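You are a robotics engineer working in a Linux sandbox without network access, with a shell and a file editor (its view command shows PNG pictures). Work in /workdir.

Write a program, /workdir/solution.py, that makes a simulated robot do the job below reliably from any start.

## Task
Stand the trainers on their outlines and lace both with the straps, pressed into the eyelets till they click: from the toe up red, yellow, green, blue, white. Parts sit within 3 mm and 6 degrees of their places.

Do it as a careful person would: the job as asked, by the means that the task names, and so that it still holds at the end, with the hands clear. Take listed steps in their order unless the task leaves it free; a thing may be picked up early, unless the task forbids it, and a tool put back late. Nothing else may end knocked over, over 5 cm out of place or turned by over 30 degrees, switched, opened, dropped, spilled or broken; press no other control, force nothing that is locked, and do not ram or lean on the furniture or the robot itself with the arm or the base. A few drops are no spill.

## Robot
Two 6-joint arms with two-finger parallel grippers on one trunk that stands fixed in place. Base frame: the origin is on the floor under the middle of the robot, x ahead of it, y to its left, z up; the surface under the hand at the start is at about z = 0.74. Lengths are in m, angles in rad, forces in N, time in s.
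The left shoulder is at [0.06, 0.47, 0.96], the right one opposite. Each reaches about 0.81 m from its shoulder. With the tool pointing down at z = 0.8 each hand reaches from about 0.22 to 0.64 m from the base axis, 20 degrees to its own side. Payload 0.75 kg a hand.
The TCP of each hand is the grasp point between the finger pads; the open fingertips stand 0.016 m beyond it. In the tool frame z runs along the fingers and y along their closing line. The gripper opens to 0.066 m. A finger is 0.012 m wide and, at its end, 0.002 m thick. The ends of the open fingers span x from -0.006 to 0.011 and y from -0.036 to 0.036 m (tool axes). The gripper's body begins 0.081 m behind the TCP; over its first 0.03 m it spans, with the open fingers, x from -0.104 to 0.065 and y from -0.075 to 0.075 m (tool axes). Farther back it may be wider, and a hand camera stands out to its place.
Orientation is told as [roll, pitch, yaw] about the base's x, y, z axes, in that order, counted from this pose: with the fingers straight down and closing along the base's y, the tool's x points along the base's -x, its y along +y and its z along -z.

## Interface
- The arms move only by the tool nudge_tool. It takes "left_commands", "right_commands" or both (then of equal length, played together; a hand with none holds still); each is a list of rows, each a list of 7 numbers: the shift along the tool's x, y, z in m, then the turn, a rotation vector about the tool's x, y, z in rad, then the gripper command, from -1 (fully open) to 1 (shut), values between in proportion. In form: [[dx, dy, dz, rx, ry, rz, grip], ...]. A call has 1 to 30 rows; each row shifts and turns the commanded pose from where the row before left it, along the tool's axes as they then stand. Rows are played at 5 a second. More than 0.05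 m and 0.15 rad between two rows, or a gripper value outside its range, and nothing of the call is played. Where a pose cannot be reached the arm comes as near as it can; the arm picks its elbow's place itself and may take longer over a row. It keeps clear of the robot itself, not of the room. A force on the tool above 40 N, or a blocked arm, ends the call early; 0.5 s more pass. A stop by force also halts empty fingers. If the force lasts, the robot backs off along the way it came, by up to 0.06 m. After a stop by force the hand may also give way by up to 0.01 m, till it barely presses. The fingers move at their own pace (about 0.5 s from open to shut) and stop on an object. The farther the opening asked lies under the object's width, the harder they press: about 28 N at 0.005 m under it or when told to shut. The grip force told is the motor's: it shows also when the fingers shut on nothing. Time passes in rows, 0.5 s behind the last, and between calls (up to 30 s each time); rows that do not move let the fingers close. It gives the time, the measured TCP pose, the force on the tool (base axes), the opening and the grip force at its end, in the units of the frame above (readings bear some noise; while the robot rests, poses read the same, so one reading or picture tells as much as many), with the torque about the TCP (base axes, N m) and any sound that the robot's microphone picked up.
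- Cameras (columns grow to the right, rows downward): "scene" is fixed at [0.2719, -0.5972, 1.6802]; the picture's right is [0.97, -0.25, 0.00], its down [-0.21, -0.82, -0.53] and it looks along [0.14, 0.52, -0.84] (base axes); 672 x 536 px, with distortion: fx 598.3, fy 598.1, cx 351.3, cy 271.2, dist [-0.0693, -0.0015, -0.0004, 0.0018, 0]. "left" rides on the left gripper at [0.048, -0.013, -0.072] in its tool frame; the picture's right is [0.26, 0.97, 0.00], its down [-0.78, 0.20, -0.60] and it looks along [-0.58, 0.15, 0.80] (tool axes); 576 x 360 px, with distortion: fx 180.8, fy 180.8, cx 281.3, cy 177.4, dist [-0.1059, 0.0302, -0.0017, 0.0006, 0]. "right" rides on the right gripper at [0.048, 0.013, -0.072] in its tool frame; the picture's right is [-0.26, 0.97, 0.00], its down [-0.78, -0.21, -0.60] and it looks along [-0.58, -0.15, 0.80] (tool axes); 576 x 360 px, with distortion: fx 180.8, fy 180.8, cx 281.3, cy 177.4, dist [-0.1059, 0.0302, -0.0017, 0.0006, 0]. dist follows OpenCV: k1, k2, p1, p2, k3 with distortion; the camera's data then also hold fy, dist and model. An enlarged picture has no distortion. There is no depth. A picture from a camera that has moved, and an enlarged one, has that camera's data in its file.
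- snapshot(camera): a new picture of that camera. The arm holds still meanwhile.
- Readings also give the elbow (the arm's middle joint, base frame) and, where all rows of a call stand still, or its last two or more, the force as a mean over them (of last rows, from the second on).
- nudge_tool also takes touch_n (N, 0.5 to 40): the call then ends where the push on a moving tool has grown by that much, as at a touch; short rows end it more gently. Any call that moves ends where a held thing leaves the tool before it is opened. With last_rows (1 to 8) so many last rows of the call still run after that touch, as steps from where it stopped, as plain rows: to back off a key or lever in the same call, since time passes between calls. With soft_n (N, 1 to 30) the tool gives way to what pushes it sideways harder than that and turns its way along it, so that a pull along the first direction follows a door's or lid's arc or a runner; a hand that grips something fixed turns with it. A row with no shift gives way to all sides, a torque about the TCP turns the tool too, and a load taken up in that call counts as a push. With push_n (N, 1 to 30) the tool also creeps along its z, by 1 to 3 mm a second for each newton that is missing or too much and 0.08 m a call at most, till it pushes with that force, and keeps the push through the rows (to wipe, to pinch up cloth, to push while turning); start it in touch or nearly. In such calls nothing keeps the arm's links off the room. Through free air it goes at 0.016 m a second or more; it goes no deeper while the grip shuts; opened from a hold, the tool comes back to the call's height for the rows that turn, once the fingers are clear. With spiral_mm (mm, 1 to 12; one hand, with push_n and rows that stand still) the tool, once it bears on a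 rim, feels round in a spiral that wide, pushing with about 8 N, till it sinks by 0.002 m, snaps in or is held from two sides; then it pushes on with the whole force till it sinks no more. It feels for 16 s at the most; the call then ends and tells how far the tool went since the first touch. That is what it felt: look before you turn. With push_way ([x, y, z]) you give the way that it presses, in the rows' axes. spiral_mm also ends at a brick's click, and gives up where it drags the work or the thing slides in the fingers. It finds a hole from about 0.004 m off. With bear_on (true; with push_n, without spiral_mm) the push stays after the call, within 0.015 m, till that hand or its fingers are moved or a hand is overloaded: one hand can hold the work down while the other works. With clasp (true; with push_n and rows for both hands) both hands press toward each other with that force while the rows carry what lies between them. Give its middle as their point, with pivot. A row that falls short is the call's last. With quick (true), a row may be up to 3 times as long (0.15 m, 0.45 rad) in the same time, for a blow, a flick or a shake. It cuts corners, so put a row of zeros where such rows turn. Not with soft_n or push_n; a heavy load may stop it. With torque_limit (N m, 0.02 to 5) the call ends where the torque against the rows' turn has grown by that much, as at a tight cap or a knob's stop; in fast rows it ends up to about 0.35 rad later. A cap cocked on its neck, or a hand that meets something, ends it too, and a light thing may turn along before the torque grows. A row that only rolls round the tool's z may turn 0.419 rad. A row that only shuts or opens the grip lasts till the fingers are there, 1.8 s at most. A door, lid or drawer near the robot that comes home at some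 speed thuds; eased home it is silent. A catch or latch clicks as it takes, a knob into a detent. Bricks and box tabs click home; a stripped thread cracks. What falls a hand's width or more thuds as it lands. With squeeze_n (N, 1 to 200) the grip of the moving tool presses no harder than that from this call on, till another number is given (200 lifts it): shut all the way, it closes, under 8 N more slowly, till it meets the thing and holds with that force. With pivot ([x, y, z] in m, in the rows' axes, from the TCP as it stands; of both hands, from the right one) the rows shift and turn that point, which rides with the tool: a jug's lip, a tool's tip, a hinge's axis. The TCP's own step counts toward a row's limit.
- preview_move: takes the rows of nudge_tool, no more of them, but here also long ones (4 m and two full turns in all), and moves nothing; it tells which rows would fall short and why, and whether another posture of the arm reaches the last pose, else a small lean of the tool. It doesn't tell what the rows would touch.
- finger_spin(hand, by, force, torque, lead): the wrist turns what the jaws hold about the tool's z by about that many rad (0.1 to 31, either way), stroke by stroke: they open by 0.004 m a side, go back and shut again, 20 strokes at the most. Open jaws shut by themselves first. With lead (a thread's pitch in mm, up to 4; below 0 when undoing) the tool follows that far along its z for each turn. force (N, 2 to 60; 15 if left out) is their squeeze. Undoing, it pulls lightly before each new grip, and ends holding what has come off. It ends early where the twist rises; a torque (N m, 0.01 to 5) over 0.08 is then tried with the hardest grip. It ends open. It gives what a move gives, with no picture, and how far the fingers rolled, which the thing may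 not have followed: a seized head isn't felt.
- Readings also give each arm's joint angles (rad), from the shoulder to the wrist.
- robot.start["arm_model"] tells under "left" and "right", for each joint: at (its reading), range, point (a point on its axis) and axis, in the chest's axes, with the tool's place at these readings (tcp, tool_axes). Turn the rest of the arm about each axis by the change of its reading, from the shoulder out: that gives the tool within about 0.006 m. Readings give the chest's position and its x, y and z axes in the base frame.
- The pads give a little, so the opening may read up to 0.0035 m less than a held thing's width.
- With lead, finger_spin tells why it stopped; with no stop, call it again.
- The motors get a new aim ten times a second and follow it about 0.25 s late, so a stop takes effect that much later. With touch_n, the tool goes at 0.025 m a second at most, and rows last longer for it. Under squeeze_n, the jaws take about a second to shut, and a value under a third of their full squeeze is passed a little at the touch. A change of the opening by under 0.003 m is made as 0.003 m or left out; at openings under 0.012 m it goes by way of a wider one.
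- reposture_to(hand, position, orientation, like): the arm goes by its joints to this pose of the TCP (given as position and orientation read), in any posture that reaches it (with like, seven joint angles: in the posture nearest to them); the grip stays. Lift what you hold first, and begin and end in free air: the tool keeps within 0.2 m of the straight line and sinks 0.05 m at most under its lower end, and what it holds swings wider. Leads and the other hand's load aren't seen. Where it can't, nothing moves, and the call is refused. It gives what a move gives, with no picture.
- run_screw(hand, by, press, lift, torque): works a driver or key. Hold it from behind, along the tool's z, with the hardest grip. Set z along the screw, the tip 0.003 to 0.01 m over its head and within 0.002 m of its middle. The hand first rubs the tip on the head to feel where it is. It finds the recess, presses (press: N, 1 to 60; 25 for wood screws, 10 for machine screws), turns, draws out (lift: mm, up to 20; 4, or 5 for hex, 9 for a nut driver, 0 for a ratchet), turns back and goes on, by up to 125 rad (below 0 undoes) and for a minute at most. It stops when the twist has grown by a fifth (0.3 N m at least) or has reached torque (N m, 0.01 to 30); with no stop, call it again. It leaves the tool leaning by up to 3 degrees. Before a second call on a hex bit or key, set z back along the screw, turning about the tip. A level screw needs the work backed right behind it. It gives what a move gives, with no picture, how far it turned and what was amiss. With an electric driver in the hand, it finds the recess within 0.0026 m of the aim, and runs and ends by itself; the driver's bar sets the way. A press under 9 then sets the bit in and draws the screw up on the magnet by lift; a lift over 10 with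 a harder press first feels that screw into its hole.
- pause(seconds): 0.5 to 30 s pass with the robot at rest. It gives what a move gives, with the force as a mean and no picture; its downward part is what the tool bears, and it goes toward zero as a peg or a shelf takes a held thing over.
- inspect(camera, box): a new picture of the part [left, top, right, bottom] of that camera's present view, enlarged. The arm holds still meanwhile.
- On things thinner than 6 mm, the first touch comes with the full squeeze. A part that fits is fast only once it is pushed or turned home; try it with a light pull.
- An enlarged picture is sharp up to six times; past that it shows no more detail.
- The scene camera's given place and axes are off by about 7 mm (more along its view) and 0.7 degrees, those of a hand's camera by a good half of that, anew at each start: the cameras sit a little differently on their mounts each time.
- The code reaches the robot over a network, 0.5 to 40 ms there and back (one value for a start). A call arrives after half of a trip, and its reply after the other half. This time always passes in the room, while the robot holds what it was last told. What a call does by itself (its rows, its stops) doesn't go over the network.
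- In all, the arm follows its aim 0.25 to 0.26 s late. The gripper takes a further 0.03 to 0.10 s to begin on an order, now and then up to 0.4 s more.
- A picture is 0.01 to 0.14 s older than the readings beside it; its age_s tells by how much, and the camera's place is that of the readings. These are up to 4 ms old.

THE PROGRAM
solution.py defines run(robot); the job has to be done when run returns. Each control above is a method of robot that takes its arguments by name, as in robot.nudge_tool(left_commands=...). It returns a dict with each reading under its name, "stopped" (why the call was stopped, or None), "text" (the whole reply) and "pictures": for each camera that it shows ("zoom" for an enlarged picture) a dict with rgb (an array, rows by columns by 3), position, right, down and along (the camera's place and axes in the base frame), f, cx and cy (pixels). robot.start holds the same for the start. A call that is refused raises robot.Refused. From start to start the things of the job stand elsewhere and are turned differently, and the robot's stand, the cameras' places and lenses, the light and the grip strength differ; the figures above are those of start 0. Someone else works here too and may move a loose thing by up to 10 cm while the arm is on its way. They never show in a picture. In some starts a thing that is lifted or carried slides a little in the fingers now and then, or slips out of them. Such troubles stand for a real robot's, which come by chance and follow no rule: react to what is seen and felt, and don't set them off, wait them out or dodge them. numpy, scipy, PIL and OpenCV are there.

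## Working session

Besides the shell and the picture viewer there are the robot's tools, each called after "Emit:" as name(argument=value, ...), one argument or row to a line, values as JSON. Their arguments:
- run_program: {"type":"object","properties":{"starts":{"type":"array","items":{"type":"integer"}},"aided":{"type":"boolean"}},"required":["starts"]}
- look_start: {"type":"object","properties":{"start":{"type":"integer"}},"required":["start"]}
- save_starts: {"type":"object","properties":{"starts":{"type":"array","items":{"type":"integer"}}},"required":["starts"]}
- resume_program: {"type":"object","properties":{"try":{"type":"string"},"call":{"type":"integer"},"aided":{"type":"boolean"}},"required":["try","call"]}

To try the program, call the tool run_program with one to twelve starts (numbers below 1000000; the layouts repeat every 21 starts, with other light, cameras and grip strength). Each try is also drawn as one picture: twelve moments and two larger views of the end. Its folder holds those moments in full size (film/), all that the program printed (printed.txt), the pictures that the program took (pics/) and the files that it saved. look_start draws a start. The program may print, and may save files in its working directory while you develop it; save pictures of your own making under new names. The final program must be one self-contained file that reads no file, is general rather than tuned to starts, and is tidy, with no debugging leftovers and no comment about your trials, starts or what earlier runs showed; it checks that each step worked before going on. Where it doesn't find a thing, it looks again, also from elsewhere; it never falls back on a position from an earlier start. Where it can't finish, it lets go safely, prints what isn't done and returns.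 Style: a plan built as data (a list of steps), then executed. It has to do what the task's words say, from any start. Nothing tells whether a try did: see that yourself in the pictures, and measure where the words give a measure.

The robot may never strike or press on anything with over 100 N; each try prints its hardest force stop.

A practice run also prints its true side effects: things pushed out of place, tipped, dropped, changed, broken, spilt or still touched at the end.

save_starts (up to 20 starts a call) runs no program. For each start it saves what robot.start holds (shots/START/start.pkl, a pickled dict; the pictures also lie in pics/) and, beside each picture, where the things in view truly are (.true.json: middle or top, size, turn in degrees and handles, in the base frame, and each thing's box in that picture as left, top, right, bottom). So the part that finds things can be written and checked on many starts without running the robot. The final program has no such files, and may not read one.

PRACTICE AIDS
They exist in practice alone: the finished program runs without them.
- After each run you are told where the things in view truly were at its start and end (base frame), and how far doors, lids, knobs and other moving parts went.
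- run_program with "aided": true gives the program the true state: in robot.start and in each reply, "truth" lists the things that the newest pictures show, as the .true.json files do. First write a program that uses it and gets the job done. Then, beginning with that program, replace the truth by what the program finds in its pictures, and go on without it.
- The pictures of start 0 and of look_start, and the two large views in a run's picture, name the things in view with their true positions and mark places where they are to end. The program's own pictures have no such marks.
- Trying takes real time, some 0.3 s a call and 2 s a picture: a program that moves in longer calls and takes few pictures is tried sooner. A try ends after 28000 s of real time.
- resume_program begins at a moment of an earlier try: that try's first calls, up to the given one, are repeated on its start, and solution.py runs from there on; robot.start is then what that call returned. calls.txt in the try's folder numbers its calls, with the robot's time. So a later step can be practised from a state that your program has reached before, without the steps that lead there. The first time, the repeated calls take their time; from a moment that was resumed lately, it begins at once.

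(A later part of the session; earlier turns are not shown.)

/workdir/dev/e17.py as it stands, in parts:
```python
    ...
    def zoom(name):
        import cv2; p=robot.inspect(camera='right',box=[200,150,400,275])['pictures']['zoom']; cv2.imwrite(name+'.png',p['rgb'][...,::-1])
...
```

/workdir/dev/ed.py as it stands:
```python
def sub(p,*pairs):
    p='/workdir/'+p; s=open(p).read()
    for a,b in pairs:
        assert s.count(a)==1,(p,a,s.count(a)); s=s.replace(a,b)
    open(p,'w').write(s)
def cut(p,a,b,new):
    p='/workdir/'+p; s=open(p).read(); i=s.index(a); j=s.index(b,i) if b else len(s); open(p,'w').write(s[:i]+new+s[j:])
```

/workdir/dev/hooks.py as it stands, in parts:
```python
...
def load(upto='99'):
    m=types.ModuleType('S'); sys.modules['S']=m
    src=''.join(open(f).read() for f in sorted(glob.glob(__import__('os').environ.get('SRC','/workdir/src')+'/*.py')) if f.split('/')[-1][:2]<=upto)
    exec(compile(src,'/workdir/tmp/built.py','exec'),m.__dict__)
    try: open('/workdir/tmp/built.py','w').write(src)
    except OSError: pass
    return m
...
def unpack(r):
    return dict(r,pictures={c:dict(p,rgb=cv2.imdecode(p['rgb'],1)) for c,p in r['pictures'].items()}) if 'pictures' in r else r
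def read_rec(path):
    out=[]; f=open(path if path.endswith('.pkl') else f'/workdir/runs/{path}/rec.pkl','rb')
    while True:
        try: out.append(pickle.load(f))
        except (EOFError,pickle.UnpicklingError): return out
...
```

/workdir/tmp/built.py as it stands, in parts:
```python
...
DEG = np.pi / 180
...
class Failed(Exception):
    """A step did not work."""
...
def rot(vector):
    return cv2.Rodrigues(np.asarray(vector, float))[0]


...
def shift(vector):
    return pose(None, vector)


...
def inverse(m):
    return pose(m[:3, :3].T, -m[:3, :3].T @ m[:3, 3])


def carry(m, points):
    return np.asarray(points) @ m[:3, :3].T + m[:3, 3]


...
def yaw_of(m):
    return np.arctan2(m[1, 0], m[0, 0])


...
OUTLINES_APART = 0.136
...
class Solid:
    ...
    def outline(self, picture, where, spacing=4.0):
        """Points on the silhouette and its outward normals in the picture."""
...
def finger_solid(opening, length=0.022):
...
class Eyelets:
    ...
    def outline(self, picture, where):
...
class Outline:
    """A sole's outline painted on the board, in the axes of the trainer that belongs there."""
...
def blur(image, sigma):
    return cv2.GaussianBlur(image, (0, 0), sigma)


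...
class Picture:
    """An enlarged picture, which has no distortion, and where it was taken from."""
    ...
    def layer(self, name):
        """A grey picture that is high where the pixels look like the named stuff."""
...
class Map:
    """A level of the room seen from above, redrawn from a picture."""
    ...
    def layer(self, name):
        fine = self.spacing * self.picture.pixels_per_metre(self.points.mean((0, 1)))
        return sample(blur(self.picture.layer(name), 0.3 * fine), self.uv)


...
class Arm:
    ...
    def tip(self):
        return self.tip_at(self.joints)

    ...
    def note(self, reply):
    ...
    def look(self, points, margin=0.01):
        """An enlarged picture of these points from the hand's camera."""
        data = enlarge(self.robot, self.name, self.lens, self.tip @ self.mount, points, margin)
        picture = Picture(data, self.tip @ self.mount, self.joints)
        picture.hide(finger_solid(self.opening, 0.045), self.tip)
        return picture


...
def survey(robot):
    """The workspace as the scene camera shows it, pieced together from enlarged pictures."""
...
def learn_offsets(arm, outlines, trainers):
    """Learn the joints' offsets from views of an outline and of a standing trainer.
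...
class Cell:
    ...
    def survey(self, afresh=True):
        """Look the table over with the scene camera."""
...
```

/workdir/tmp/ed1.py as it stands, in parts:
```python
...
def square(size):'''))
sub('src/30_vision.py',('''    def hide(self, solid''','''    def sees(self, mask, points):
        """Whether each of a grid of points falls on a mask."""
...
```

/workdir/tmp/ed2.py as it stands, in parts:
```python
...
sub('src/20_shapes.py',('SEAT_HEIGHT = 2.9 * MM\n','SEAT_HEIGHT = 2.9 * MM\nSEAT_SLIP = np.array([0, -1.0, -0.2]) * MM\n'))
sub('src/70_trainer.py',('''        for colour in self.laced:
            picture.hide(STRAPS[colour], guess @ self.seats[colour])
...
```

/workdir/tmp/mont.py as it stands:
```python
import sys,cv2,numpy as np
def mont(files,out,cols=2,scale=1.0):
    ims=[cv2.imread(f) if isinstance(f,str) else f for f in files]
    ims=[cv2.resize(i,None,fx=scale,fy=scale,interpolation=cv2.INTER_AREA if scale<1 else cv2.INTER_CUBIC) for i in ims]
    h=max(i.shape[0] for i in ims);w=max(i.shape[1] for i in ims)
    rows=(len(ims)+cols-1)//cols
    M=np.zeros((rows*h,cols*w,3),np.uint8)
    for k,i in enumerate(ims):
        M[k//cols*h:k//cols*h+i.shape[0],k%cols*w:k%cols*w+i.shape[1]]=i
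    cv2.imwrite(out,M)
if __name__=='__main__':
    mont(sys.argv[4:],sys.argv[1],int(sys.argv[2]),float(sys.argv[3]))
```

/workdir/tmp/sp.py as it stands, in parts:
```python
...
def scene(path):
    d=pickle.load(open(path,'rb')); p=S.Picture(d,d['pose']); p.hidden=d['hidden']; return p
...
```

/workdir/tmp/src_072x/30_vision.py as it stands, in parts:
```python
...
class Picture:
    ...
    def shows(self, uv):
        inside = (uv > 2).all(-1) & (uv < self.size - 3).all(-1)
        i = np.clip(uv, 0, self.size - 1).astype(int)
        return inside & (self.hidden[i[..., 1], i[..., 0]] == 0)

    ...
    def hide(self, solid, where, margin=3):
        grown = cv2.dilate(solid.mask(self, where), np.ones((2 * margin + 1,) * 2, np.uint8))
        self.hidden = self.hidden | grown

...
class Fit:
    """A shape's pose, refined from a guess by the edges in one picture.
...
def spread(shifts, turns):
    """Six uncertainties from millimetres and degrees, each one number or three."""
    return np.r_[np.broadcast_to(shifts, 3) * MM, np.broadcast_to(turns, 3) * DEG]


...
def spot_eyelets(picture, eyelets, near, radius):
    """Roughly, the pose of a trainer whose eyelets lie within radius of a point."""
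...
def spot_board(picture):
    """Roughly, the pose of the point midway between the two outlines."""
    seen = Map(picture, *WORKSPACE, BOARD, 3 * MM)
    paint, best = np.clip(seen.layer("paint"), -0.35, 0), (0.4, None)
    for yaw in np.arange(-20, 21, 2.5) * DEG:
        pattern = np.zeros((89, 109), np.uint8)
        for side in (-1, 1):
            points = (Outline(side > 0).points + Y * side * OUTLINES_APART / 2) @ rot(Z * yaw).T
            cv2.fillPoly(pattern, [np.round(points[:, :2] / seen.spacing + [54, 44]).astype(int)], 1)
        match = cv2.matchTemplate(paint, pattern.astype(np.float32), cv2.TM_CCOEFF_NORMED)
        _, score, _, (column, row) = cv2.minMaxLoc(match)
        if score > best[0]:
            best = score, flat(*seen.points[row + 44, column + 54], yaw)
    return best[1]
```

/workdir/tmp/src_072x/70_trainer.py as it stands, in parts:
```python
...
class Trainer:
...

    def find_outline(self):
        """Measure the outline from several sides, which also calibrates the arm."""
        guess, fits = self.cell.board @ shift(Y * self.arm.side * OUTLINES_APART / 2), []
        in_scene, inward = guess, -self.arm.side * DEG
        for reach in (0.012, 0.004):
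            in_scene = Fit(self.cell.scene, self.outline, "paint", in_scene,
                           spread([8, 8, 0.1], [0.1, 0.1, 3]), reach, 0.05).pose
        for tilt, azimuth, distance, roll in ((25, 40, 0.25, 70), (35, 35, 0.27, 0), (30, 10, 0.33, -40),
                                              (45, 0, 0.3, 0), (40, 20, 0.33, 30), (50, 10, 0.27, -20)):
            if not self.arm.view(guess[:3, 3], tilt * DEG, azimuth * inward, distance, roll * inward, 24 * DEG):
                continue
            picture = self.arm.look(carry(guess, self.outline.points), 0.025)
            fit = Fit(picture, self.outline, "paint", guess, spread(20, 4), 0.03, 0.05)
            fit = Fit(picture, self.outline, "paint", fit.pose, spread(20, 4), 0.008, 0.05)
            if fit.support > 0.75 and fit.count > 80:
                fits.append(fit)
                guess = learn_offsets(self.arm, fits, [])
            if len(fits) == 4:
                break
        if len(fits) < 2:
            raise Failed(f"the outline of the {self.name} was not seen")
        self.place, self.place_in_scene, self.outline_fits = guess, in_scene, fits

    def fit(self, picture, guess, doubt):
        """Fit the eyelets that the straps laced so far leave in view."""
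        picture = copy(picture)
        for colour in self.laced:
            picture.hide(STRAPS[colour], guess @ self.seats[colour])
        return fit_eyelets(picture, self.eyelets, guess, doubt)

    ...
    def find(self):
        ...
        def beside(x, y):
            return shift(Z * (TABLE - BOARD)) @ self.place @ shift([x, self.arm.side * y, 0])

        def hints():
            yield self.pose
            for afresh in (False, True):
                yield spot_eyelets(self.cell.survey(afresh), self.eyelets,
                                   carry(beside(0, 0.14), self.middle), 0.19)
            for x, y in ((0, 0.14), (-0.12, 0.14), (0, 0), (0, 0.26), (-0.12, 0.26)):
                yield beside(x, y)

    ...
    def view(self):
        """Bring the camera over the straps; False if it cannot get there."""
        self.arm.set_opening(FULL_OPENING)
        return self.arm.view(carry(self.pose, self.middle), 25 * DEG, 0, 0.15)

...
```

```bash
cd /workdir; head -30 runs/073_start98/calls.txt; python3 - <<'E'
import sys; sys.path.insert(0,'/workdir/dev')
from hooks import *
R=read_rec('073_start98')
for i,r in enumerate(R[:8]):
    print(i,type(r),[type(x) for x in r] if isinstance(r,tuple) else '')
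    rep=r[-1] if isinstance(r,tuple) else r
    if isinstance(rep,dict) and 'text' in rep: print(rep['text'][:900])
E
```

```text
1 2.5 s nudge_tool
2 2.5 s inspect
3 2.8 s inspect
4 4.0 s pause
5 8.0 s nudge_tool
6 8.1 s inspect
7 8.3 s inspect
8 8.5 s inspect
9 8.7 s inspect
10 8.8 s inspect
11 9.0 s inspect
12 9.2 s inspect
13 9.4 s inspect
14 11.9 s pause
15 12.1 s preview_move
16 16.7 s nudge_tool
17 16.7 s inspect
18 16.9 s preview_move
19 19.8 s nudge_tool
20 19.9 s inspect
21 20.0 s preview_move
22 22.8 s nudge_tool
23 22.8 s inspect
24 23.0 s preview_move
25 24.8 s nudge_tool
26 24.8 s inspect
27 25.0 s preview_move
28 26.9 s nudge_tool
29 27.0 s inspect
30 27.1 s preview_move
0 <class 'tuple'> [<class 'str'>, <class 'dict'>, <class 'dict'>]
t: 0.0
left_position: [0.3383, 0.1061, 1.0334]
left_orientation: [0.01, 0.009, 0.0]
left_contact_force: [0.7, -0.2, 0.3]
left_moment: [-0.02, -0.03, 0.01]
left_gripper_width: 0.066
left_finger_force: 0.1
left_joint angles: [0.918, 0.36, 0.0, 1.168, 0.0, 1.63, 0.916]
left_elbow: [0.1581, 0.342, 1.2199]
right_position: [0.3312, -0.2551, 1.0451]
right_orientation: [-0.005, 0.005, 0.002]
right_contact_force: [0.6, 0.0, -0.5]
right_moment: [0.02, -0.02, 0.01]
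right_gripper_width: 0.066
right_finger_force: 0.1
right_joint angles: [0.67, -0.037, 0.0, 1.665, 0.0, 1.522, 0.667]
right_elbow: [0.098, -0.4401, 1.2619]
chest position: [0.0002, 0.0, 0.96]
chest axes: [[1.0, 0.0, 0.0], [0.0, 1.0, 0.0], [0.0, 0.0, 1.0]]
1 <class 'tuple'> [<class 'str'>, <class 'dict'>, <class 'dict'>]
t: 2.5
left_position: [0.2526, 0.2978, 0.9668]
left_orientation: [-0.003, 0.0, -0.003]
left_contact_force: [7.6, -9.4, 1.9]
left_mean force: [7.82, -8.82, 2.1]
left_moment: [0.28, 0.18, 0.02]
left_gripper_width: 0.066
left_finger_force: 0.1
left_joint angles: [0.728, -0.278, 0.0, 2.183, 0.003, 1.236, 0.723]
left_elbow: [0.0409, 0.4871, 1.2651]
right_position: [0.2543, -0.2996, 0.966]
right_orientation: [-0.005, 0.005, 0.002]
right_contact_force: [11.3, 7.2, 1.6]
right_mean force: [10.75, 8.0, 2.05]
right_moment: [-0.28, 0.26, 0.04]
right_gripper_width: 0.066
right_finger_force: 0.0
right_joint angles: [0.719, -0.272, 0.0, 2.18, 0.0, 1.243, 0.716]
right_elbow: [0.0431, -0.4851, 1.265]
left joints allow a turn about the tool's z of: [3.665, -2.269]
right joints allow a turn about the tool's z of: [2.269, -3.665]
chest position: [0.0002, 0.0, 0.96]
chest axes: [[1.0, 0.0, 0.0], [0.0, 1.0, 0
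2 <class 'tuple'> [<class 'str'>, <class 'dict'>, <class 'dict'>]
3.21 times; it has an f, cx and cy of its own
3 <class 'tuple'> [<class 'str'>, <class 'dict'>, <class 'dict'>]
3.22 times; it has an f, cx and cy of its own
4 <class 'tuple'> [<class 'str'>, <class 'dict'>, <class 'dict'>]
t: 4.0
left_position: [0.2525, 0.298, 0.9666]
left_orientation: [-0.003, 0.0, -0.003]
left_contact_force: [7.3, -8.8, 2.1]
left_mean force: [8.12, -8.84, 1.99]
left_moment: [0.25, 0.19, -0.03]
left_gripper_width: 0.066
left_finger_force: 0.1
left_joint angles: [0.728, -0.279, 0.0, 2.183, 0.003, 1.236, 0.723]
left_elbow: [0.0409, 0.4871, 1.2651]
right_position: [0.254, -0.2997, 0.9659]
right_orientation: [-0.005, 0.005, 0.002]
right_contact_force: [9.7, 7.2, 1.4]
right_mean force: [10.02, 7.38, 1.02]
right_moment: [-0.21, 0.18, 0.02]
right_gripper_width: 0.066
right_finger_force: 0.0
right_joint angles: [0.719, -0.272, 0.0, 2.18, 0.0, 1.243, 0.716]
right_elbow: [0.0419, -0.485, 1.2651]
chest position: [0.0002, 0.0, 0.96]
chest axes: [[1.0, 0.0, 0.0], [0.0, 1.0, 0.0], [0.0, 0.0, 1.0]]
5 <class 'tuple'> [<class 'str'>, <class 'dict'>, <class 'dict'>]
t: 8.0
left_position: [-0.01, 0.2194, 1.0064]
left_orientation: [0.021, -0.435, -1.854]
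left_contact_force: [-0.7, -10.4, 5.0]
left_mean force: [-2.13, -10.22, 4.87]
left_moment: [0.32, -0.11, 0.02]
left_gripper_width: 0.066
left_finger_force: 0.1
left_joint angles: [1.862, -0.595, 0.0, 2.347, -0.031, 0.956, 0.024]
left_elbow: [0.0941, 0.5837, 1.2421]
right_position: [-0.01, -0.2191, 1.0046]
right_orientation: [-0.014, -0.429, 1.85]
right_contact_force: [-2.8, 10.1, 3.0]
right_mean force: [-1.99, 10.23, 3.26]
right_moment: [-0.16, 0.06, -0.07]
right_gripper_width: 0.066
right_finger_force: 0.0
right_joint angles: [1.855, -0.588, 0.0, 2.347, -0.019, 0.955, 0.016]
right_elbow: [0.0931, -0.5819, 1.2429]
left joints allow a turn about the tool's z of: [2.967, -2.967]
right joints allow a turn about the tool's z of: [2.967, -2.967]
chest position: [0.0002, 0.0, 0.96]
chest axes: [[1.0, 0.0, 0
6 <class 'tuple'> [<class 'str'>, <class 'dict'>, <class 'dict'>]
4.07 times; it has an f, cx and cy of its own
7 <class 'tuple'> [<class 'str'>, <class 'dict'>, <class 'dict'>]
4.06 times; it has an f, cx and cy of its own
```

```bash
cd /workdir; python3 - <<'E'
import glob,json,re
seen={}
for f in glob.glob('runs/*/pics/000_scene.json')+glob.glob('shots/*/pics/000_scene.json'):
    n=int(re.findall(r'(\d+)/pics',f)[0]); d=json.load(open(f)); seen[n]=d['position']
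for n,p in sorted(seen.items(),key=lambda e:e[1][0]): print(n,[round(x,2) for x in p],end='; ')
E
sed -n 1,200p src/10_geometry.py | grep -n "WORKSPACE\|CLEAR\|HAND" ; grep -n "WORKSPACE =\|CLEAR\b.*=\|^HAND" -A1 src/20_shapes.py
```

```text
98 [-0.53, -1.01, 1.98]; 68 [-0.46, -1.51, 2.12]; 101 [-0.38, -0.98, 2.06]; 32 [-0.37, -1.76, 2.04]; 4 [-0.22, 0.64, 1.98]; 9 [-0.21, -0.69, 1.79]; 27 [-0.2, -1.06, 2.15]; 26 [-0.18, -0.85, 2.17]; 14 [-0.15, -1.05, 2.19]; 29 [-0.15, -0.55, 1.97]; 75 [-0.13, -0.74, 1.84]; 40 [-0.12, 0.61, 2.04]; 5 [-0.11, -1.02, 2.08]; 89 [-0.1, 0.56, 1.87]; 35 [-0.09, -1.07, 2.2]; 64 [-0.08, 0.64, 1.96]; 48 [-0.08, -1.17, 2.11]; 24 [-0.07, -0.67, 1.91]; 31 [-0.07, -1.1, 2.21]; 30 [-0.06, -1.03, 2.16]; 42 [-0.04, -0.99, 2.26]; 76 [-0.03, 0.63, 2.0]; 34 [-0.02, 0.66, 1.99]; 2 [0.03, -1.07, 2.16]; 50 [0.06, -0.72, 1.97]; 17 [0.07, 0.01, 1.83]; 97 [0.09, -0.76, 1.44]; 61 [0.1, -1.01, 1.78]; 10 [0.1, -1.02, 1.77]; 25 [0.1, -1.15, 1.59]; 54 [0.12, -0.73, 1.45]; 56 [0.12, -0.74, 2.0]; 19 [0.12, 0.54, 1.75]; 6 [0.13, -0.77, 1.45]; 39 [0.13, -0.65, 1.58]; 38 [0.13, -0.91, 1.79]; 46 [0.14, 0.56, 1.75]; 60 [0.14, -0.52, 1.7]; 110 [0.15, -0.51, 1.59]; 22 [0.16, -0.76, 1.96]; 13 [0.16, 0.6, 1.65]; 36 [0.16, 0.6, 1.55]; 117 [0.16, 0.58, 1.66]; 15 [0.16, -0.52, 1.64]; 7 [0.16, 0.69, 1.55]; 3 [0.17, -0.73, 1.96]; 77 [0.17, -1.07, 1.69]; 28 [0.17, -0.84, 1.77]; 59 [0.18, 0.68, 1.6]; 113 [0.18, -0.79, 1.44]; 37 [0.19, -0.95, 1.77]; 12 [0.2, -1.08, 1.6]; 67 [0.2, 0.68, 1.68]; 45 [0.22, 0.33, 1.8]; 96 [0.23, 0.56, 1.72]; 23 [0.25, -0.78, 1.41]; 55 [0.26, 0.57, 1.7]; 0 [0.27, -0.6, 1.68]; 66 [0.27, -0.57, 1.66]; 47 [0.28, 0.61, 1.55]; 11 [0.28, -0.58, 1.7]; 21 [0.3, -0.01, 1.87]; 81 [0.3, -0.59, 1.68]; 44 [0.32, -0.57, 1.66]; 8 [0.32, 0.62, 1.61]; 1 [0.33, -0.79, 1.46];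 16 [0.33, -0.77, 1.46]; 49 [0.33, -0.48, 1.66]; 33 [0.33, -0.81, 1.4]; 18 [0.34, -0.82, 1.41]; 43 [0.35, -0.75, 1.52]; 20:WORKSPACE = np.array([[0.18, -0.5, TABLE], [0.82, 0.58, TABLE + 0.03]])
21:CLEAR = TABLE + 0.175
123:HAND = MM * np.vstack([lattice(low, high, 16) for low, high in (
124-    ([-22, -75, -120], [22, 75, -97]),
```

```bash
cd /workdir; python3 - <<'E'
import cv2,glob,numpy as np
fs=[sorted(glob.glob('runs/073_start98/film/*'))[1],sorted(glob.glob('runs/073_start98/film/*'))[-1],'runs/073_start98/pics/000_scene.png',sorted(glob.glob('runs/073_start101/o*scene.jpg'))[0]]
print(fs)
ims=[cv2.resize(cv2.imread(f),(672,500),interpolation=cv2.INTER_AREA) for f in fs]
cv2.imwrite('tmp/m.png',np.vstack([np.hstack(ims[:2]),np.hstack(ims[2:])]))
E
sed -n 1,135p src/20_shapes.py
```

```text
['runs/073_start98/film/01_8s.png', 'runs/073_start98/film/11_67s.png', 'runs/073_start98/pics/000_scene.png', 'runs/073_start101/o001_scene.jpg']
# ------------------------------------------------------------------ shapes
# Strap axes: x along it, z up (the pins point down), origin midway between
# the undersides of its two heads.  Trainer axes: x from toe to heel, origin
# under its middle.  Tip axes: the tool's, origin midway between the fingertips.

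COLOURS = ("red", "yellow", "green", "blue", "white")
PIN_SPAN = dict(zip(COLOURS, np.array([48.55, 53.1, 54.8, 56.5, 59.5]) * MM))
PIN_LENGTH = 8.5 * MM
BLOCK_HALF = np.array([7.94, 4.47, 5.39]) * MM
BLOCK = np.array([0, 0, 9.56]) * MM
EYELETS = np.array([
    [[-33.30, -24.46, 80.59], [-33.29, 24.09, 80.59]],
    [[-17.40, -27.20, 89.41], [-17.40, 25.91, 89.41]],
    [[-1.55, -28.22, 98.26], [-1.55, 26.57, 98.26]],
    [[14.32, -29.06, 107.10], [14.32, 27.43, 107.10]],
    [[30.38, -30.57, 114.70], [30.38, 28.95, 114.70]]]) * MM
EYELET_SLOPES = np.array([30, 30, 30, 30, 20]) * DEG
SEAT_HEIGHT = 2.9 * MM
SEAT_SLIP = np.array([0, -1.0, -0.2]) * MM
LEANING = step(np.r_[0, 1.5 * MM, -2.8 * MM, -27 * DEG, 0, 0])
BOARD = TABLE + 0.0125
RACK = TABLE + 0.014
OUTLINES_APART = 0.136
TIP = shift([0.0025, 0, 0.016])
FULL_OPENING = 0.066


def circle(count):
    t = np.linspace(0, 2 * np.pi, count, endpoint=False)
    return np.c_[np.cos(t), np.sin(t), np.zeros(count)]


class Solid:
    """A union of convex lumps, seen by its silhouette."""

    def __init__(self, lumps, shown=None):
        self.lumps = lumps
        self.points = np.vstack(lumps)
        self.shown = shown

    def hulls(self, picture, where):
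        for lump in self.lumps:
            uv = picture.project(carry(where, lump))
            order = cv2.convexHull(uv.astype(np.float32), returnPoints=False)[:, 0]
            yield lump[order], uv[order]

    def outline(self, picture, where, spacing=4.0):
        """Points on the silhouette and its outward normals in the picture."""
        points, normals, owners, sides = [], [], [], []
        for k, (corners, uv) in enumerate(self.hulls(picture, where)):
            edge = np.roll(uv, -1, 0) - uv
            length = np.linalg.norm(edge, axis=1) + 1e-9
            out = np.c_[edge[:, 1], -edge[:, 0]] / length[:, None]
            out *= np.sign((out * (uv - uv.mean(0))).sum())
            sides.append((out, (out * uv).sum(1)))
            run = np.r_[0, np.cumsum(length)]
            at = np.arange(spacing / 2, run[-1], spacing)
            i = np.searchsorted(run, at) - 1
            part = ((at - run[i]) / length[i])[:, None]
            points.append(corners[i] * (1 - part) + np.roll(corners, -1, 0)[i] * part)
            normals.append(out[i])
            owners.append(np.full(len(i), k))
        points, normals, owners = map(np.concatenate, (points, normals, owners))
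        probes = picture.project(carry(where, points)) + 1.5 * normals
        keep = self.shown(points) if self.shown else np.ones(len(points), bool)
        for k, (out, offset) in enumerate(sides):
            keep &= (owners == k) | ((probes @ out.T - offset).max(1) > 0)
        return points[keep], normals[keep]

    def mask(self, picture, where):
        out = np.zeros(picture.rgb.shape[:2], np.uint8)
        for _, uv in self.hulls(picture, where):
            corners = np.round(np.clip(uv, -8000, 8000) * 8).astype(np.int32)
            cv2.fillConvexPoly(out, corners, 1, shift=3)
        return out


def strap_solid(colour):
    half, ring = PIN_SPAN[colour] / 2, circle(16)
    t = np.linspace(0, np.pi / 2, 4)
    ball = np.array([[np.cos(a) * np.cos(b), np.cos(a) * np.sin(b), np.sin(a)]
                     for a in t for b in t])
    corner = BLOCK_HALF + (ball - 1) * 2.4 * MM
    lumps = [BLOCK + np.vstack([corner * [i, j, k]
                                for i in (-1, 1) for j in (-1, 1) for k in (-1, 1)])]
    for end in (-1, 1):
        for profile in ([(3.9, 0), (3.9, 3.04), (3.06, 3.88)],
                        [(1.44, 0), (1.44, -6.9), (0.6, -8.5)]):
            lumps.append(np.vstack([(ring * r + Z * z) * MM + X * end * half
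                                    for r, z in profile]))
        cuts = [X * end * x + MM * (ring[:, [2, 0, 1]] * [0, 3.23, 1.7]
                                    + Z * (7.11 - 5.05 * (x / half) ** 1.94))
                for x in np.linspace(7 * MM, half - 2 * MM, 4)]
        lumps += [np.vstack(cuts[i:i + 2]) for i in range(3)]
    return Solid(lumps)


STRAPS = {colour: strap_solid(colour) for colour in COLOURS}
SEATED = {colour: Solid(solid.lumps, lambda points: points[:, 2] > -MM) for colour, solid in STRAPS.items()}


def turned(strap, vector):
    """A strap's pose after a turn about its block."""
    return strap @ pose(rot(vector), BLOCK) @ shift(-BLOCK)


def finger_solid(opening, length=0.022):
    lumps = [np.array([[x, side * (opening / 2 + y), -back]
                       for back in (0, length)
                       for x, skew in ((4.95 * MM + 0.199 * back, 0.028),
                                       (-4.95 * MM - 0.339 * back, -0.028))
                       for y in (0.089 * back - 0.09 * MM, 1.48 * MM + (0.408 + skew) * back)])
             for side in (-1, 1)]
    return Solid(lumps, lambda points: points[:, 2] > 0.002 - length)


def lattice(low, high, spacing):
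    """Points that fill a box."""
    axes = [np.linspace(a, b, int((b - a) / spacing) + 2) for a, b in zip(low, high)]
    return np.stack(np.meshgrid(*axes), -1).reshape(-1, len(axes))


HAND = MM * np.vstack([lattice(low, high, 16) for low, high in (
    ([-22, -75, -120], [22, 75, -97]),
    ([-107, -24, -150], [-30, 24, -97]),
    ([30, -28, -110], [63, 28, -88]),
    ([-35, -40, -220], [35, 40, -120]))])


class Eyelets:
    """The metal rings of one trainer, seen by their inner and outer edges."""

    RADIUS, WIRE = 3.45 * MM, 0.7 * MM

    def __init__(self, mirrored):
```

View /workdir/tmp/m.png

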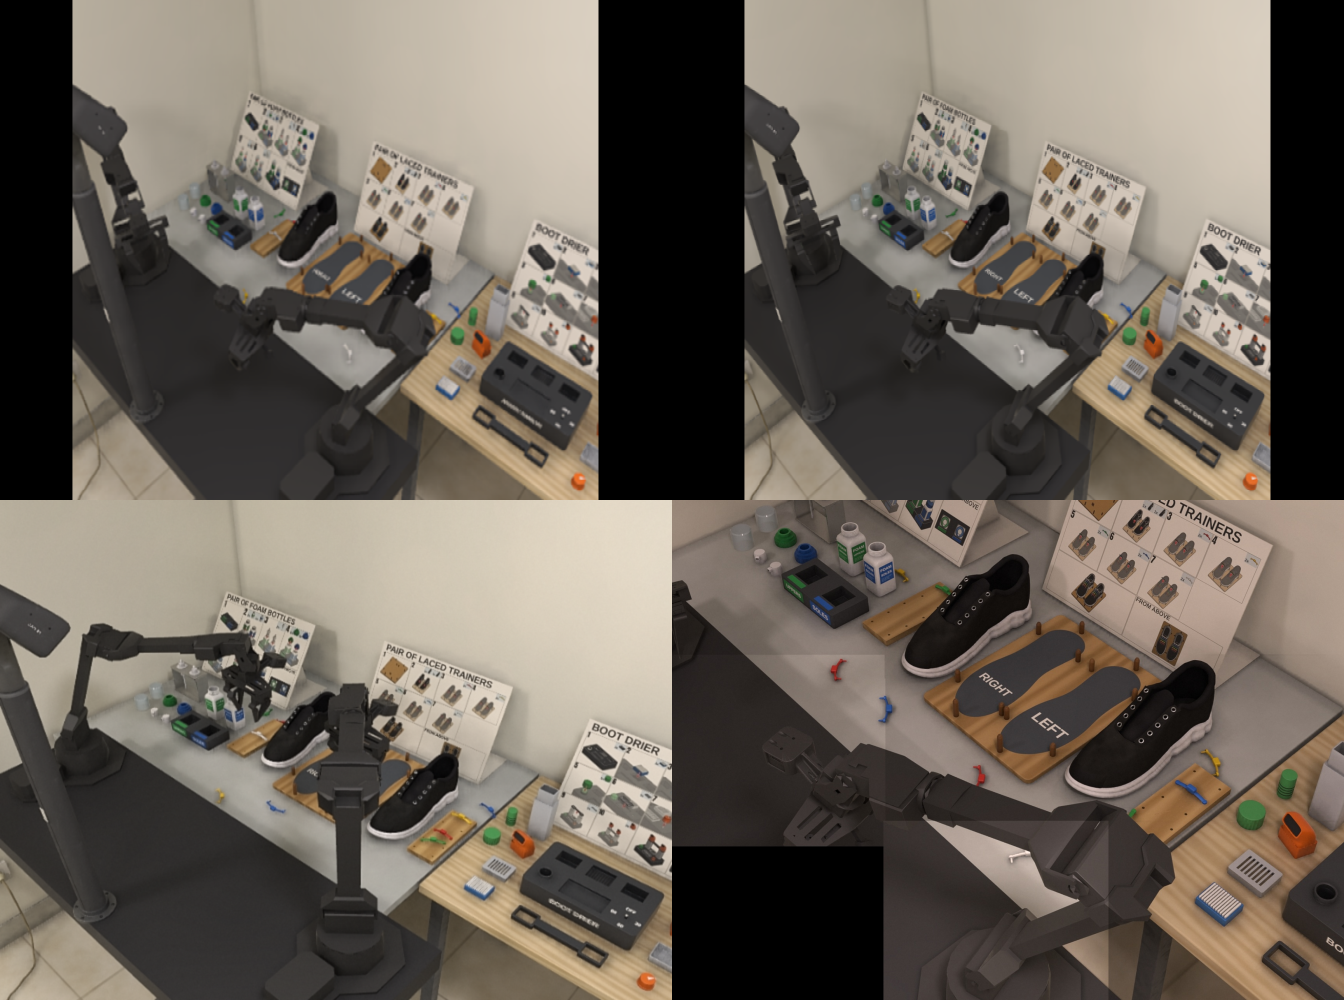

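```bash
cd /workdir; cat > tmp/board.py <<'E'
import sys,os,time; sys.path.insert(0,'/workdir/dev')
from hooks import *
S=load(); from numpy import *
def spot(picture,sig):
    seen=S.Map(picture,*S.WORKSPACE,S.BOARD,3*S.MM); paint=np.clip(seen.layer('paint'),-.35,0); M=[]
    if sig: paint=paint-S.blur(paint,sig)
    for yaw in np.arange(-20,21,2.5)*S.DEG:
        pattern=np.zeros((89,109),np.float32)
        for side in (-1,1):
            points=(S.Outline(side>0).points+S.Y*side*S.OUTLINES_APART/2)@S.rot(S.Z*yaw).T
            cv2.fillPoly(pattern,[np.round(points[:,:2]/seen.spacing+[54,44]).astype(int)],1)
        if sig: pattern=pattern-S.blur(pattern,sig)
        M.append(cv2.matchTemplate(paint,pattern,cv2.TM_CCOEFF_NORMED))
    M=np.array(M); k,r,c=np.unravel_index(M.argmax(),M.shape); m=M.max(0); best=m.max(); m[np.maximum(r-7,0):r+8,np.maximum(c-7,0):c+8]=0
    return f'{best:.2f}/{m.max():.2f} {seen.points[r+44,c+54][:2].round(3)} {k*2.5-20:.0f}',best,m.max()
done=set(); T={0:[],3:[],5:[]}
for f in sorted(glob.glob('/workdir/runs/*/scene001.pkl'))[::-1]:
    st=f.split('start')[1].split('/')[0]
    if st in done: continue
    done.add(st); d=pickle.load(open(f,'rb')); p=S.Picture(d,d['pose']); out=[spot(p,s) for s in T]
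    for s,o in zip(T,out): T[s].append(o[1:])
    if out[0][1]<.72 or out[1][1]<.55: print(st,*[o[0] for o in out],sep=' | ')
for s in T: a=np.array(T[s]); print(s,len(a),np.percentile(a[:,0],[0,5,50]).round(2),np.percentile(a[:,1],[50,95,100]).round(2))
E
python3 tmp/board.py
```

```text
98 | 0.79/0.66 [0.597 0.01 ] 0 | 0.43/0.30 [0.597 0.01 ] 0 | 0.61/0.40 [0.597 0.01 ] 0
66 | 0.92/0.70 [ 0.564 -0.032] 0 | 0.54/0.27 [ 0.564 -0.032] 0 | 0.72/0.39 [ 0.564 -0.032] 0
61 | 0.83/0.62 [ 0.555 -0.014] 0 | 0.48/0.26 [ 0.558 -0.014] 0 | 0.65/0.38 [ 0.558 -0.014] 0
101 | 0.90/0.74 [ 0.585 -0.029] 0 | 0.49/0.29 [ 0.585 -0.029] 0 | 0.68/0.42 [ 0.585 -0.029] 0
97 | 0.81/0.60 [ 0.564 -0.023] 0 | 0.54/0.24 [ 0.564 -0.023] 0 | 0.65/0.36 [ 0.564 -0.023] 0
113 | 0.84/0.64 [ 0.57  -0.008] 0 | 0.48/0.26 [ 0.57  -0.008] 0 | 0.64/0.38 [ 0.57  -0.008] 0
43 | 0.82/0.57 [ 0.552 -0.023] 0 | 0.54/0.25 [ 0.552 -0.023] 0 | 0.67/0.37 [ 0.552 -0.023] 0
36 | 0.88/0.67 [ 0.567 -0.029] 0 | 0.49/0.28 [ 0.567 -0.029] 0 | 0.67/0.39 [ 0.567 -0.029] 0
32 | 0.72/0.56 [ 0.555 -0.041] 0 | 0.52/0.26 [ 0.555 -0.041] 0 | 0.61/0.35 [ 0.555 -0.041] 0
23 | 0.80/0.61 [ 0.561 -0.017] 0 | 0.45/0.25 [ 0.561 -0.017] 0 | 0.61/0.36 [ 0.561 -0.017] 0
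33 | 0.82/0.61 [ 0.561 -0.023] 2 | 0.53/0.24 [ 0.564 -0.023] 0 | 0.66/0.35 [ 0.564 -0.023] 0
39 | 0.86/0.67 [ 0.573 -0.011] 0 | 0.43/0.27 [ 0.573 -0.011] 0 | 0.63/0.39 [ 0.573 -0.011] 0
68 | 0.68/0.59 [ 0.558 -0.002] 0 | 0.46/0.29 [0.558 0.001] 0 | 0.57/0.40 [0.558 0.001] 0
25 | 0.80/0.59 [0.555 0.001] 0 | 0.50/0.24 [0.555 0.001] 0 | 0.64/0.36 [0.555 0.001] 0
0 69 [0.68 0.8  0.92] [0.66 0.71 0.74]
3 69 [0.43 0.47 0.63] [0.28 0.3  0.3 ]
5 69 [0.57 0.62 0.75] [0.39 0.42 0.43]
```

```bash
cd /workdir; python3 - <<'E'
import cv2,glob,numpy as np
fs=sorted(glob.glob('runs/073_start98/pics/*zoom.png'))[10:16]
ims=[cv2.resize(cv2.imread(f),(432,270),interpolation=cv2.INTER_AREA) for f in fs]
cv2.imwrite('tmp/m.png',np.vstack([np.hstack(ims[:3]),np.hstack(ims[3:])]))
E
cat src/50_calibration.py; sed -n 135,180p src/20_shapes.py; cat dev/hooks.py
```

```text
# ------------------------------------------------------------- calibration

def find_fingers(arm):
    """Learn where the camera sits by the fingertips in its picture; False if unclear."""
    fingers = finger_solid(arm.opening)
    ends = np.array([lump[:4].mean(0) for lump in fingers.lumps])
    picture = arm.look(carry(arm.tip, ends), 0.016)
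    picture.hidden[:] = 0
    rows, columns = np.mgrid[:picture.size[1], :picture.size[0]]
    seen = []
    for lump, uv in zip(fingers.lumps, picture.project(carry(arm.tip, ends))):
        near = np.hypot(columns - uv[0], rows - uv[1]) < 0.1 * picture.f
        seen.append(uv + slide(picture, Solid([lump]), "finger", arm.tip, 0.012, near)[0])
    off = least_squares(lambda d: (picture.project(carry(arm.tip, ends + d)) - seen).ravel(),
                        np.zeros(3), x_scale=MM).x
    fit = Fit(picture, fingers, "finger", arm.tip @ shift(off), spread(10, 0.4), 2 * MM)
    if fit.support < 0.6 or gap(fit.pose, arm.tip) > 0.015:
        return False
    arm.mount = inverse(fit.pose) @ picture.pose
    return True


def learn_offsets(arm, outlines, trainers):
    """Learn the joints' offsets from views of an outline and of a standing trainer.

    Returns the pose of the outline.
    """
    def seen(fit, x):
        camera = arm.tool(fit.picture.joints + x[:6]) @ TIP @ arm.mount @ step(x[10:])
        return camera @ inverse(fit.picture.pose) @ fit.pose

    def residuals(x):
        misses = [between(flat(*x[6:10]), seen(fit, x)) / spread(0.6, 0.3) for fit in outlines]
        for fit in trainers:
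            stands = seen(fit, x)
            misses.append([(stands[2, 3] - TABLE) / MM, *stands[:2, 2] / (0.4 * DEG)])
        return np.concatenate([*misses, x[:6] / (1.7 * DEG), [(x[8] - BOARD) / MM],
                               x[10:] / spread(0.5, 0.25)])

    first = outlines[0].pose
    x = np.r_[arm.offsets, first[:2, 3], BOARD, yaw_of(first), np.zeros(6)]
    x = least_squares(residuals, x, x_scale=0.01, loss="soft_l1").x
    arm.offsets = x[:6]
    return flat(*x[6:10])


    def __init__(self, mirrored):
        self.pairs = EYELETS * [1, -1 if mirrored else 1, 1]
        self.points = self.pairs.reshape(-1, 3)

    def rings(self):
        """For each ring: its middle, its axis and its spokes."""
        for pair, slope in zip(self.pairs, EYELET_SLOPES):
            for middle in pair:
                lean = rot(-Y * slope) @ rot(-X * np.sign(middle[1]) * 7.5 * DEG)
                yield middle, lean[:, 2], self.RADIUS * circle(14) @ lean.T

    def outline(self, picture, where):
        eye = carry(inverse(where), picture.pose[:3, 3])
        points, outward = [], []
        for middle, axis, spokes in self.rings():
            across = unit(np.cross(np.cross(axis, spokes), middle + spokes - eye))
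            for sign in (1, -1):
                points.append(middle + spokes + sign * self.WIRE * across)
                outward.append(sign * across)
        points, outward = np.vstack(points), np.vstack(outward)
        uv = picture.project(carry(where, points))
        return points, unit(picture.project(carry(where, points + outward * 1e-4)) - uv)


class Outline:
    """A sole's outline painted on the board, in the axes of the trainer that belongs there."""

    SIDES = [-0.4, 19.8, 37.1, 41.3, 39.5, 36.1, 41.5, 51.1, 53.7, 51.2, 42.8, 29.3, 12.1,
             -6.7, -25.2, -39.9, -49.0, -51.1, -46.3, -41.2, -41.6, -42.7, -38.1, -20.8, -0.4]

    def __init__(self, mirrored):
        side = CubicSpline(np.linspace(0, 2 * np.pi, len(self.SIDES)), self.SIDES, bc_type="periodic")
        t = np.linspace(0, 2 * np.pi, 160, endpoint=False)
        mirror = [1, -1 if mirrored else 1, 1]
        self.points = np.c_[1.0 + 148.0 * np.cos(t), side(t), 0 * t] * mirror * MM
        self.outward = unit(np.c_[side(t, 1), 148.0 * np.sin(t), 0 * t]) * mirror

    def outline(self, picture, where):
        along = np.cross(Z, self.outward)
        uv, beside, out = (picture.project(carry(where, self.points + 1e-4 * way))
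                           for way in (0, along, self.outward))
        normals = unit(beside - uv)[:, ::-1] * [1, -1]
        return self.points, normals * np.sign((normals * (out - uv)).sum(1))[:, None]

"""development hooks: save pictures with overlays, log moves"""
import sys,glob,types,pickle,time,cv2,numpy as np
np.set_printoptions(precision=4,suppress=True,linewidth=200)
def load(upto='99'):
    m=types.ModuleType('S'); sys.modules['S']=m
    src=''.join(open(f).read() for f in sorted(glob.glob(__import__('os').environ.get('SRC','/workdir/src')+'/*.py')) if f.split('/')[-1][:2]<=upto)
    exec(compile(src,'/workdir/tmp/built.py','exec'),m.__dict__)
    try: open('/workdir/tmp/built.py','w').write(src)
    except OSError: pass
    return m
N=[0]
def overlay(S,pic,items,name,save=True):
    im=pic.rgb[...,::-1].copy()
    for shape,where in items:
        P,n=shape.outline(pic,where)
        uv=pic.project(S.carry(where,P))
        for u in uv[pic.shows(uv)]: cv2.circle(im,tuple((u*8).astype(int)),5,(255,0,255),-1,cv2.LINE_AA,3)
    N[0]+=1
    if save: cv2.imwrite(f'o{N[0]:03d}_{name}.jpg',im,[1,90])
    return im
def six(S,a,b):
    d=S.between(a,b); return f'{(d[:3]*1e3).round(1)} {np.degrees(d[3:]).round(1)}'
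def truthT(S,t,flip=1):
    R=S.rot(S.Z*np.radians(t['yaw']))@(S.rot(S.X*flip*np.pi/2) if t['tilt']>45 else np.eye(3))
    return S.pose(R,np.array(t['centre'])-R@[0,0,.0032])
class Rec:
    """records every call; optionally replays the first n calls of an earlier record"""
    def __init__(s,robot,replay=None,n=0):
        s.robot=robot; s.out=open('rec.pkl','wb'); s.k=0; s.n=n; s.Refused=getattr(robot,'Refused',Exception)
        s.old=read_rec(replay) if replay else None
        s.start=unpack(s.old[0][2]) if replay else robot.start
        s.put('start',{},s.start)
    def put(s,name,kw,r):
        if 'pictures' in r: r=dict(r,pictures={c:dict(p,rgb=cv2.imencode('.png',p['rgb'],[cv2.IMWRITE_PNG_COMPRESSION,1])[1]) for c,p in r['pictures'].items()})
        pickle.dump((name,kw,r),s.out); s.out.flush()
    def __getattr__(s,name):
        def call(**kw):
            s.k+=1
            if s.k<=s.n:
                assert s.old[s.k][0]==name,(s.k,name,s.old[s.k][0]); pickle.dump(s.old[s.k],s.out); return unpack(s.old[s.k][2])
            r=getattr(s.robot,name)(**kw); s.put(name,kw,r); return r
        return call
def unpack(r):
    return dict(r,pictures={c:dict(p,rgb=cv2.imdecode(p['rgb'],1)) for c,p in r['pictures'].items()}) if 'pictures' in r else r
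def read_rec(path):
    out=[]; f=open(path if path.endswith('.pkl') else f'/workdir/runs/{path}/rec.pkl','rb')
    while True:
        try: out.append(pickle.load(f))
        except (EOFError,pickle.UnpicklingError): return out
def plot(series,size=(260,200),title=''):
    """series: list of (x,y,bgr)"""
    im=np.full((size[1],size[0],3),255,np.uint8); xs=np.concatenate([s[0] for s in series]); ys=np.concatenate([s[1] for s in series])
    fx=lambda x:(10+(np.array(x)-xs.min())/(np.ptp(xs)+1e-9)*(size[0]-20)).astype(int); fy=lambda y:(size[1]-15-(np.array(y)-ys.min())/(np.ptp(ys)+1e-9)*(size[1]-35)).astype(int)
    cv2.line(im,(int(fx(0)),0),(int(fx(0)),999),(200,)*3); cv2.line(im,(0,int(fy(0))),(999,int(fy(0))),(200,)*3)
    for x,y,c in series:
        for u,v in zip(fx(x),fy(y)): cv2.circle(im,(int(u),int(v)),2,c,-1)
    cv2.putText(im,f'{title} y {ys.min():.1f}..{ys.max():.1f}',(2,11),0,.38,(0,0,0)); cv2.putText(im,f'x {xs.min():.1f}..{xs.max():.1f}',(2,size[1]-3),0,.38,(0,0,0)); cv2.rectangle(im,(0,0),(size[0]-1,size[1]-1),(0,0,0))
    return im
sys.path.insert(0,'/workdir/tmp')
from mont import mont

def guarded(f):
    def g(*a,**k):
        import traceback
        try: f(*a,**k)
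        except Exception: print(traceback.format_exc())
        print('\n'*2500)
    return g
class Hybrid:
    """replays a record from call k up to call n, then goes on with the live robot"""
    def __init__(s,run,k,n,robot):
        s.R=read_rec(run); s.k,s.n,s.robot=k,n,robot; s.start=unpack(s.R[0][2]); s.Refused=robot.Refused
    def __getattr__(s,name):
        def call(**kw):
            s.k+=1
            if s.k<=s.n:
                assert s.R[s.k][0]==name,(s.k,name); return unpack(s.R[s.k][2])
            return getattr(s.robot,name)(**kw)
        return call
```

View /workdir/tmp/m.png

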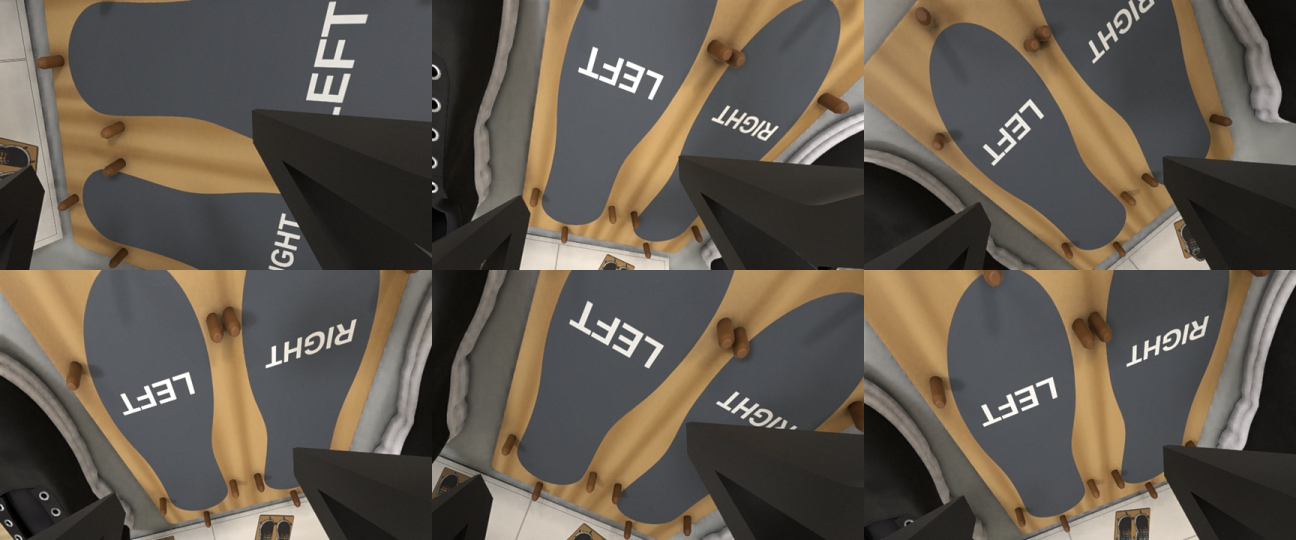

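```bash
cd /workdir; python3 - <<'E'
import sys; sys.path.insert(0,'dev')
from ed import *
sub('src/30_vision.py',
('''    paint, best = np.clip(seen.layer("paint"), -0.35, 0), (0.4, None)
''','''    paint, best = np.clip(seen.layer("paint"), -0.35, 0), (0.3, None)
    edges = (paint - blur(paint, 5)) * picture.shows(seen.uv)
'''),
('pattern = np.zeros((89, 109), np.uint8)','pattern = np.zeros((89, 109), np.float32)'),
('cv2.matchTemplate(paint, pattern.astype(np.float32), cv2.TM_CCOEFF_NORMED)','cv2.matchTemplate(edges, pattern - blur(pattern, 5), cv2.TM_CCOEFF_NORMED)'))
cut('src/70_trainer.py','    def find_outline','    def fit(self','''    def outline_on(self, board):
        return board @ shift(Y * self.arm.side * OUTLINES_APART / 2)

    def fit_outline(self, guess):
        """The outline as the hand's camera sees it, if it is about where the guess has it."""
        picture = self.arm.look(carry(guess, self.outline.points), 0.025)
        for reach in (0.03, 0.008):
            fit = Fit(picture, self.outline, "paint", guess, spread(20, 4), reach, 0.05)
            guess = fit.pose
        return fit if fit.support > 0.75 and fit.count > 80 else None

    def find_outline(self):
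        """Measure the outline from several sides, which also calibrates the arm."""
        guess = in_scene = self.outline_on(self.cell.board)
        fits, inward = [], -self.arm.side * DEG
        for reach in (0.012, 0.004):
            in_scene = Fit(self.cell.scene, self.outline, "paint", in_scene,
                           spread([8, 8, 0.1], [0.1, 0.1, 3]), reach, 0.05).pose
        for tilt, azimuth, distance, roll in ((25, 40, 0.25, 70), (35, 35, 0.27, 0), (30, 10, 0.33, -40),
                                              (45, 0, 0.3, 0), (40, 20, 0.33, 30), (50, 10, 0.27, -20)):
            if not self.arm.view(guess[:3, 3], tilt * DEG, azimuth * inward, distance, roll * inward, 24 * DEG):
                continue
            fit = self.fit_outline(guess)
            if not fit and not fits:
                board = spot_board(self.arm.look(guess[:3, 3], 0.2))
                fit = None if board is None else self.fit_outline(self.outline_on(board))
            if fit:
                fits.append(fit)
                guess = learn_offsets(self.arm, fits, [])
            if len(fits) == 4:
                break
        if len(fits) < 2:
            raise Failed(f"the outline of the {self.name} was not seen")
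        self.place, self.place_in_scene, self.outline_fits = guess, in_scene, fits

''')
sub('src/70_trainer.py',
('''                yield spot_eyelets(self.cell.survey(afresh), self.eyelets,
                                   carry(beside(0, 0.14), self.middle), 0.19)
''','''                seen = spot_eyelets(self.cell.survey(afresh), self.eyelets,
                                    carry(self.to_scene @ beside(0, 0.14), self.middle), 0.19)
                yield None if seen is None else inverse(self.to_scene) @ seen
'''))
E
cat > tmp/board2.py <<'E'
import sys,os,time; sys.path.insert(0,'/workdir/dev')
from hooks import *
S=load()
for run in ['073_start98','073_start66','073_start61','073_start49','072_start113']:
    R=read_rec(run); c,k=pickle.load(open(glob.glob(f'/workdir/runs/{run}/ck02*')[0],'rb')); a=c.arms['right']; n=0; line=f'{run} {S.spot_board(c.scene)[:2,3].round(3)}: '
    for name,kw,r in R[1:45]:
        if name=='nudge_tool': a.note(r)
        if name=='inspect' and kw['camera']=='right' and r is not R[3][2] and n<4:
            n+=1; p=S.Picture(unpack(r)['pictures']['zoom'],a.tip@a.mount,a.joints); p.hide(S.finger_solid(a.opening,.045),a.tip); b=S.spot_board(p)
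            line+=' None' if b is None else f' {b[:2,3].round(3)}/{np.degrees(S.yaw_of(b)):.0f}'
    print(line)
E
python3 tmp/board2.py; for r in runs/073*; do echo $r; grep -h "STEP FAILED\|ATTEMPT" $r/printed.txt | head -3; done; cat tmp/odd.sh
```

```text
073_start98 [0.597 0.01 ]:  [ 0.543 -0.041]/0 [ 0.543 -0.032]/0 [ 0.549 -0.032]/2 [ 0.537 -0.038]/0
073_start66 [ 0.564 -0.032]:  [ 0.564 -0.029]/-2 [ 0.564 -0.032]/-2 [0.624 0.445]/-2 [ 0.561 -0.032]/-2
073_start61 [ 0.558 -0.014]:  [0.636 0.415]/2 [ 0.564 -0.044]/0 [ 0.561 -0.044]/0 [ 0.573 -0.038]/0
073_start49 [0.549 0.028]:  [0.657 0.328]/-5 [0.561 0.034]/0 [0.561 0.034]/0 [0.552 0.034]/0
072_start113 [ 0.57  -0.008]:  [ 0.546 -0.023]/-2 [ 0.561 -0.02 ]/-2 [0.582 0.364]/0 [0.657 0.382]/-7
runs/073_start101
runs/073_start117
runs/073_start44
runs/073_start48
runs/073_start49
runs/073_start61
runs/073_start66
runs/073_start76
runs/073_start98
ATTEMPT FAILED the outline of the left trainer was not seen
ATTEMPT FAILED the outline of the left trainer was not seen
ATTEMPT FAILED the outline of the left trainer was not seen
#!/bin/bash
# odd.sh runs: one line per step that had hiccups
for r in "$@"; do grep -av '^$' /workdir/runs/$r/printed.txt | python3 -c "
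import sys,re
ev=[];t0=0;out=[]
for l in sys.stdin:
    l=re.sub(' +',' ',l.strip())
    if l.startswith('== checkpoint'):
        w=l.split(); t=float(w[6])
        if ev: out.append(f'  {w[2]} {\" \".join(w[7:])} {t-t0:.0f}s: '+' '.join(ev))
        ev=[];t0=t; continue
    for pat,tag in (('pinch False','PINCH'),('lift False','LIFT'),('track False','trk'),('withstands_pull False','PULL'),('thread False','THREAD'),('seek_near False','seek'),('lever','lever'),('poke','poke'),('left the tool','LEFT'),('thud','THUD'),(' pop','POP'),('FAILED','FAILED'),('Error','ERROR'),('stopped in','stop'),('BLIND','blind'),('take False','TAKE'),('set_down False','SETDOWN'),('is_seated [a-z]+ False','NOTSEATED'),('check_hold False','GONE'),('out of reach','REACH'),('MEND','MEND')):
        if re.search(pat,l): ev.append(tag)
print('$r',f'{t0:.0f}s',' '.join(ev)); print('\n'.join(o[:170] for o in out))
"; done
```

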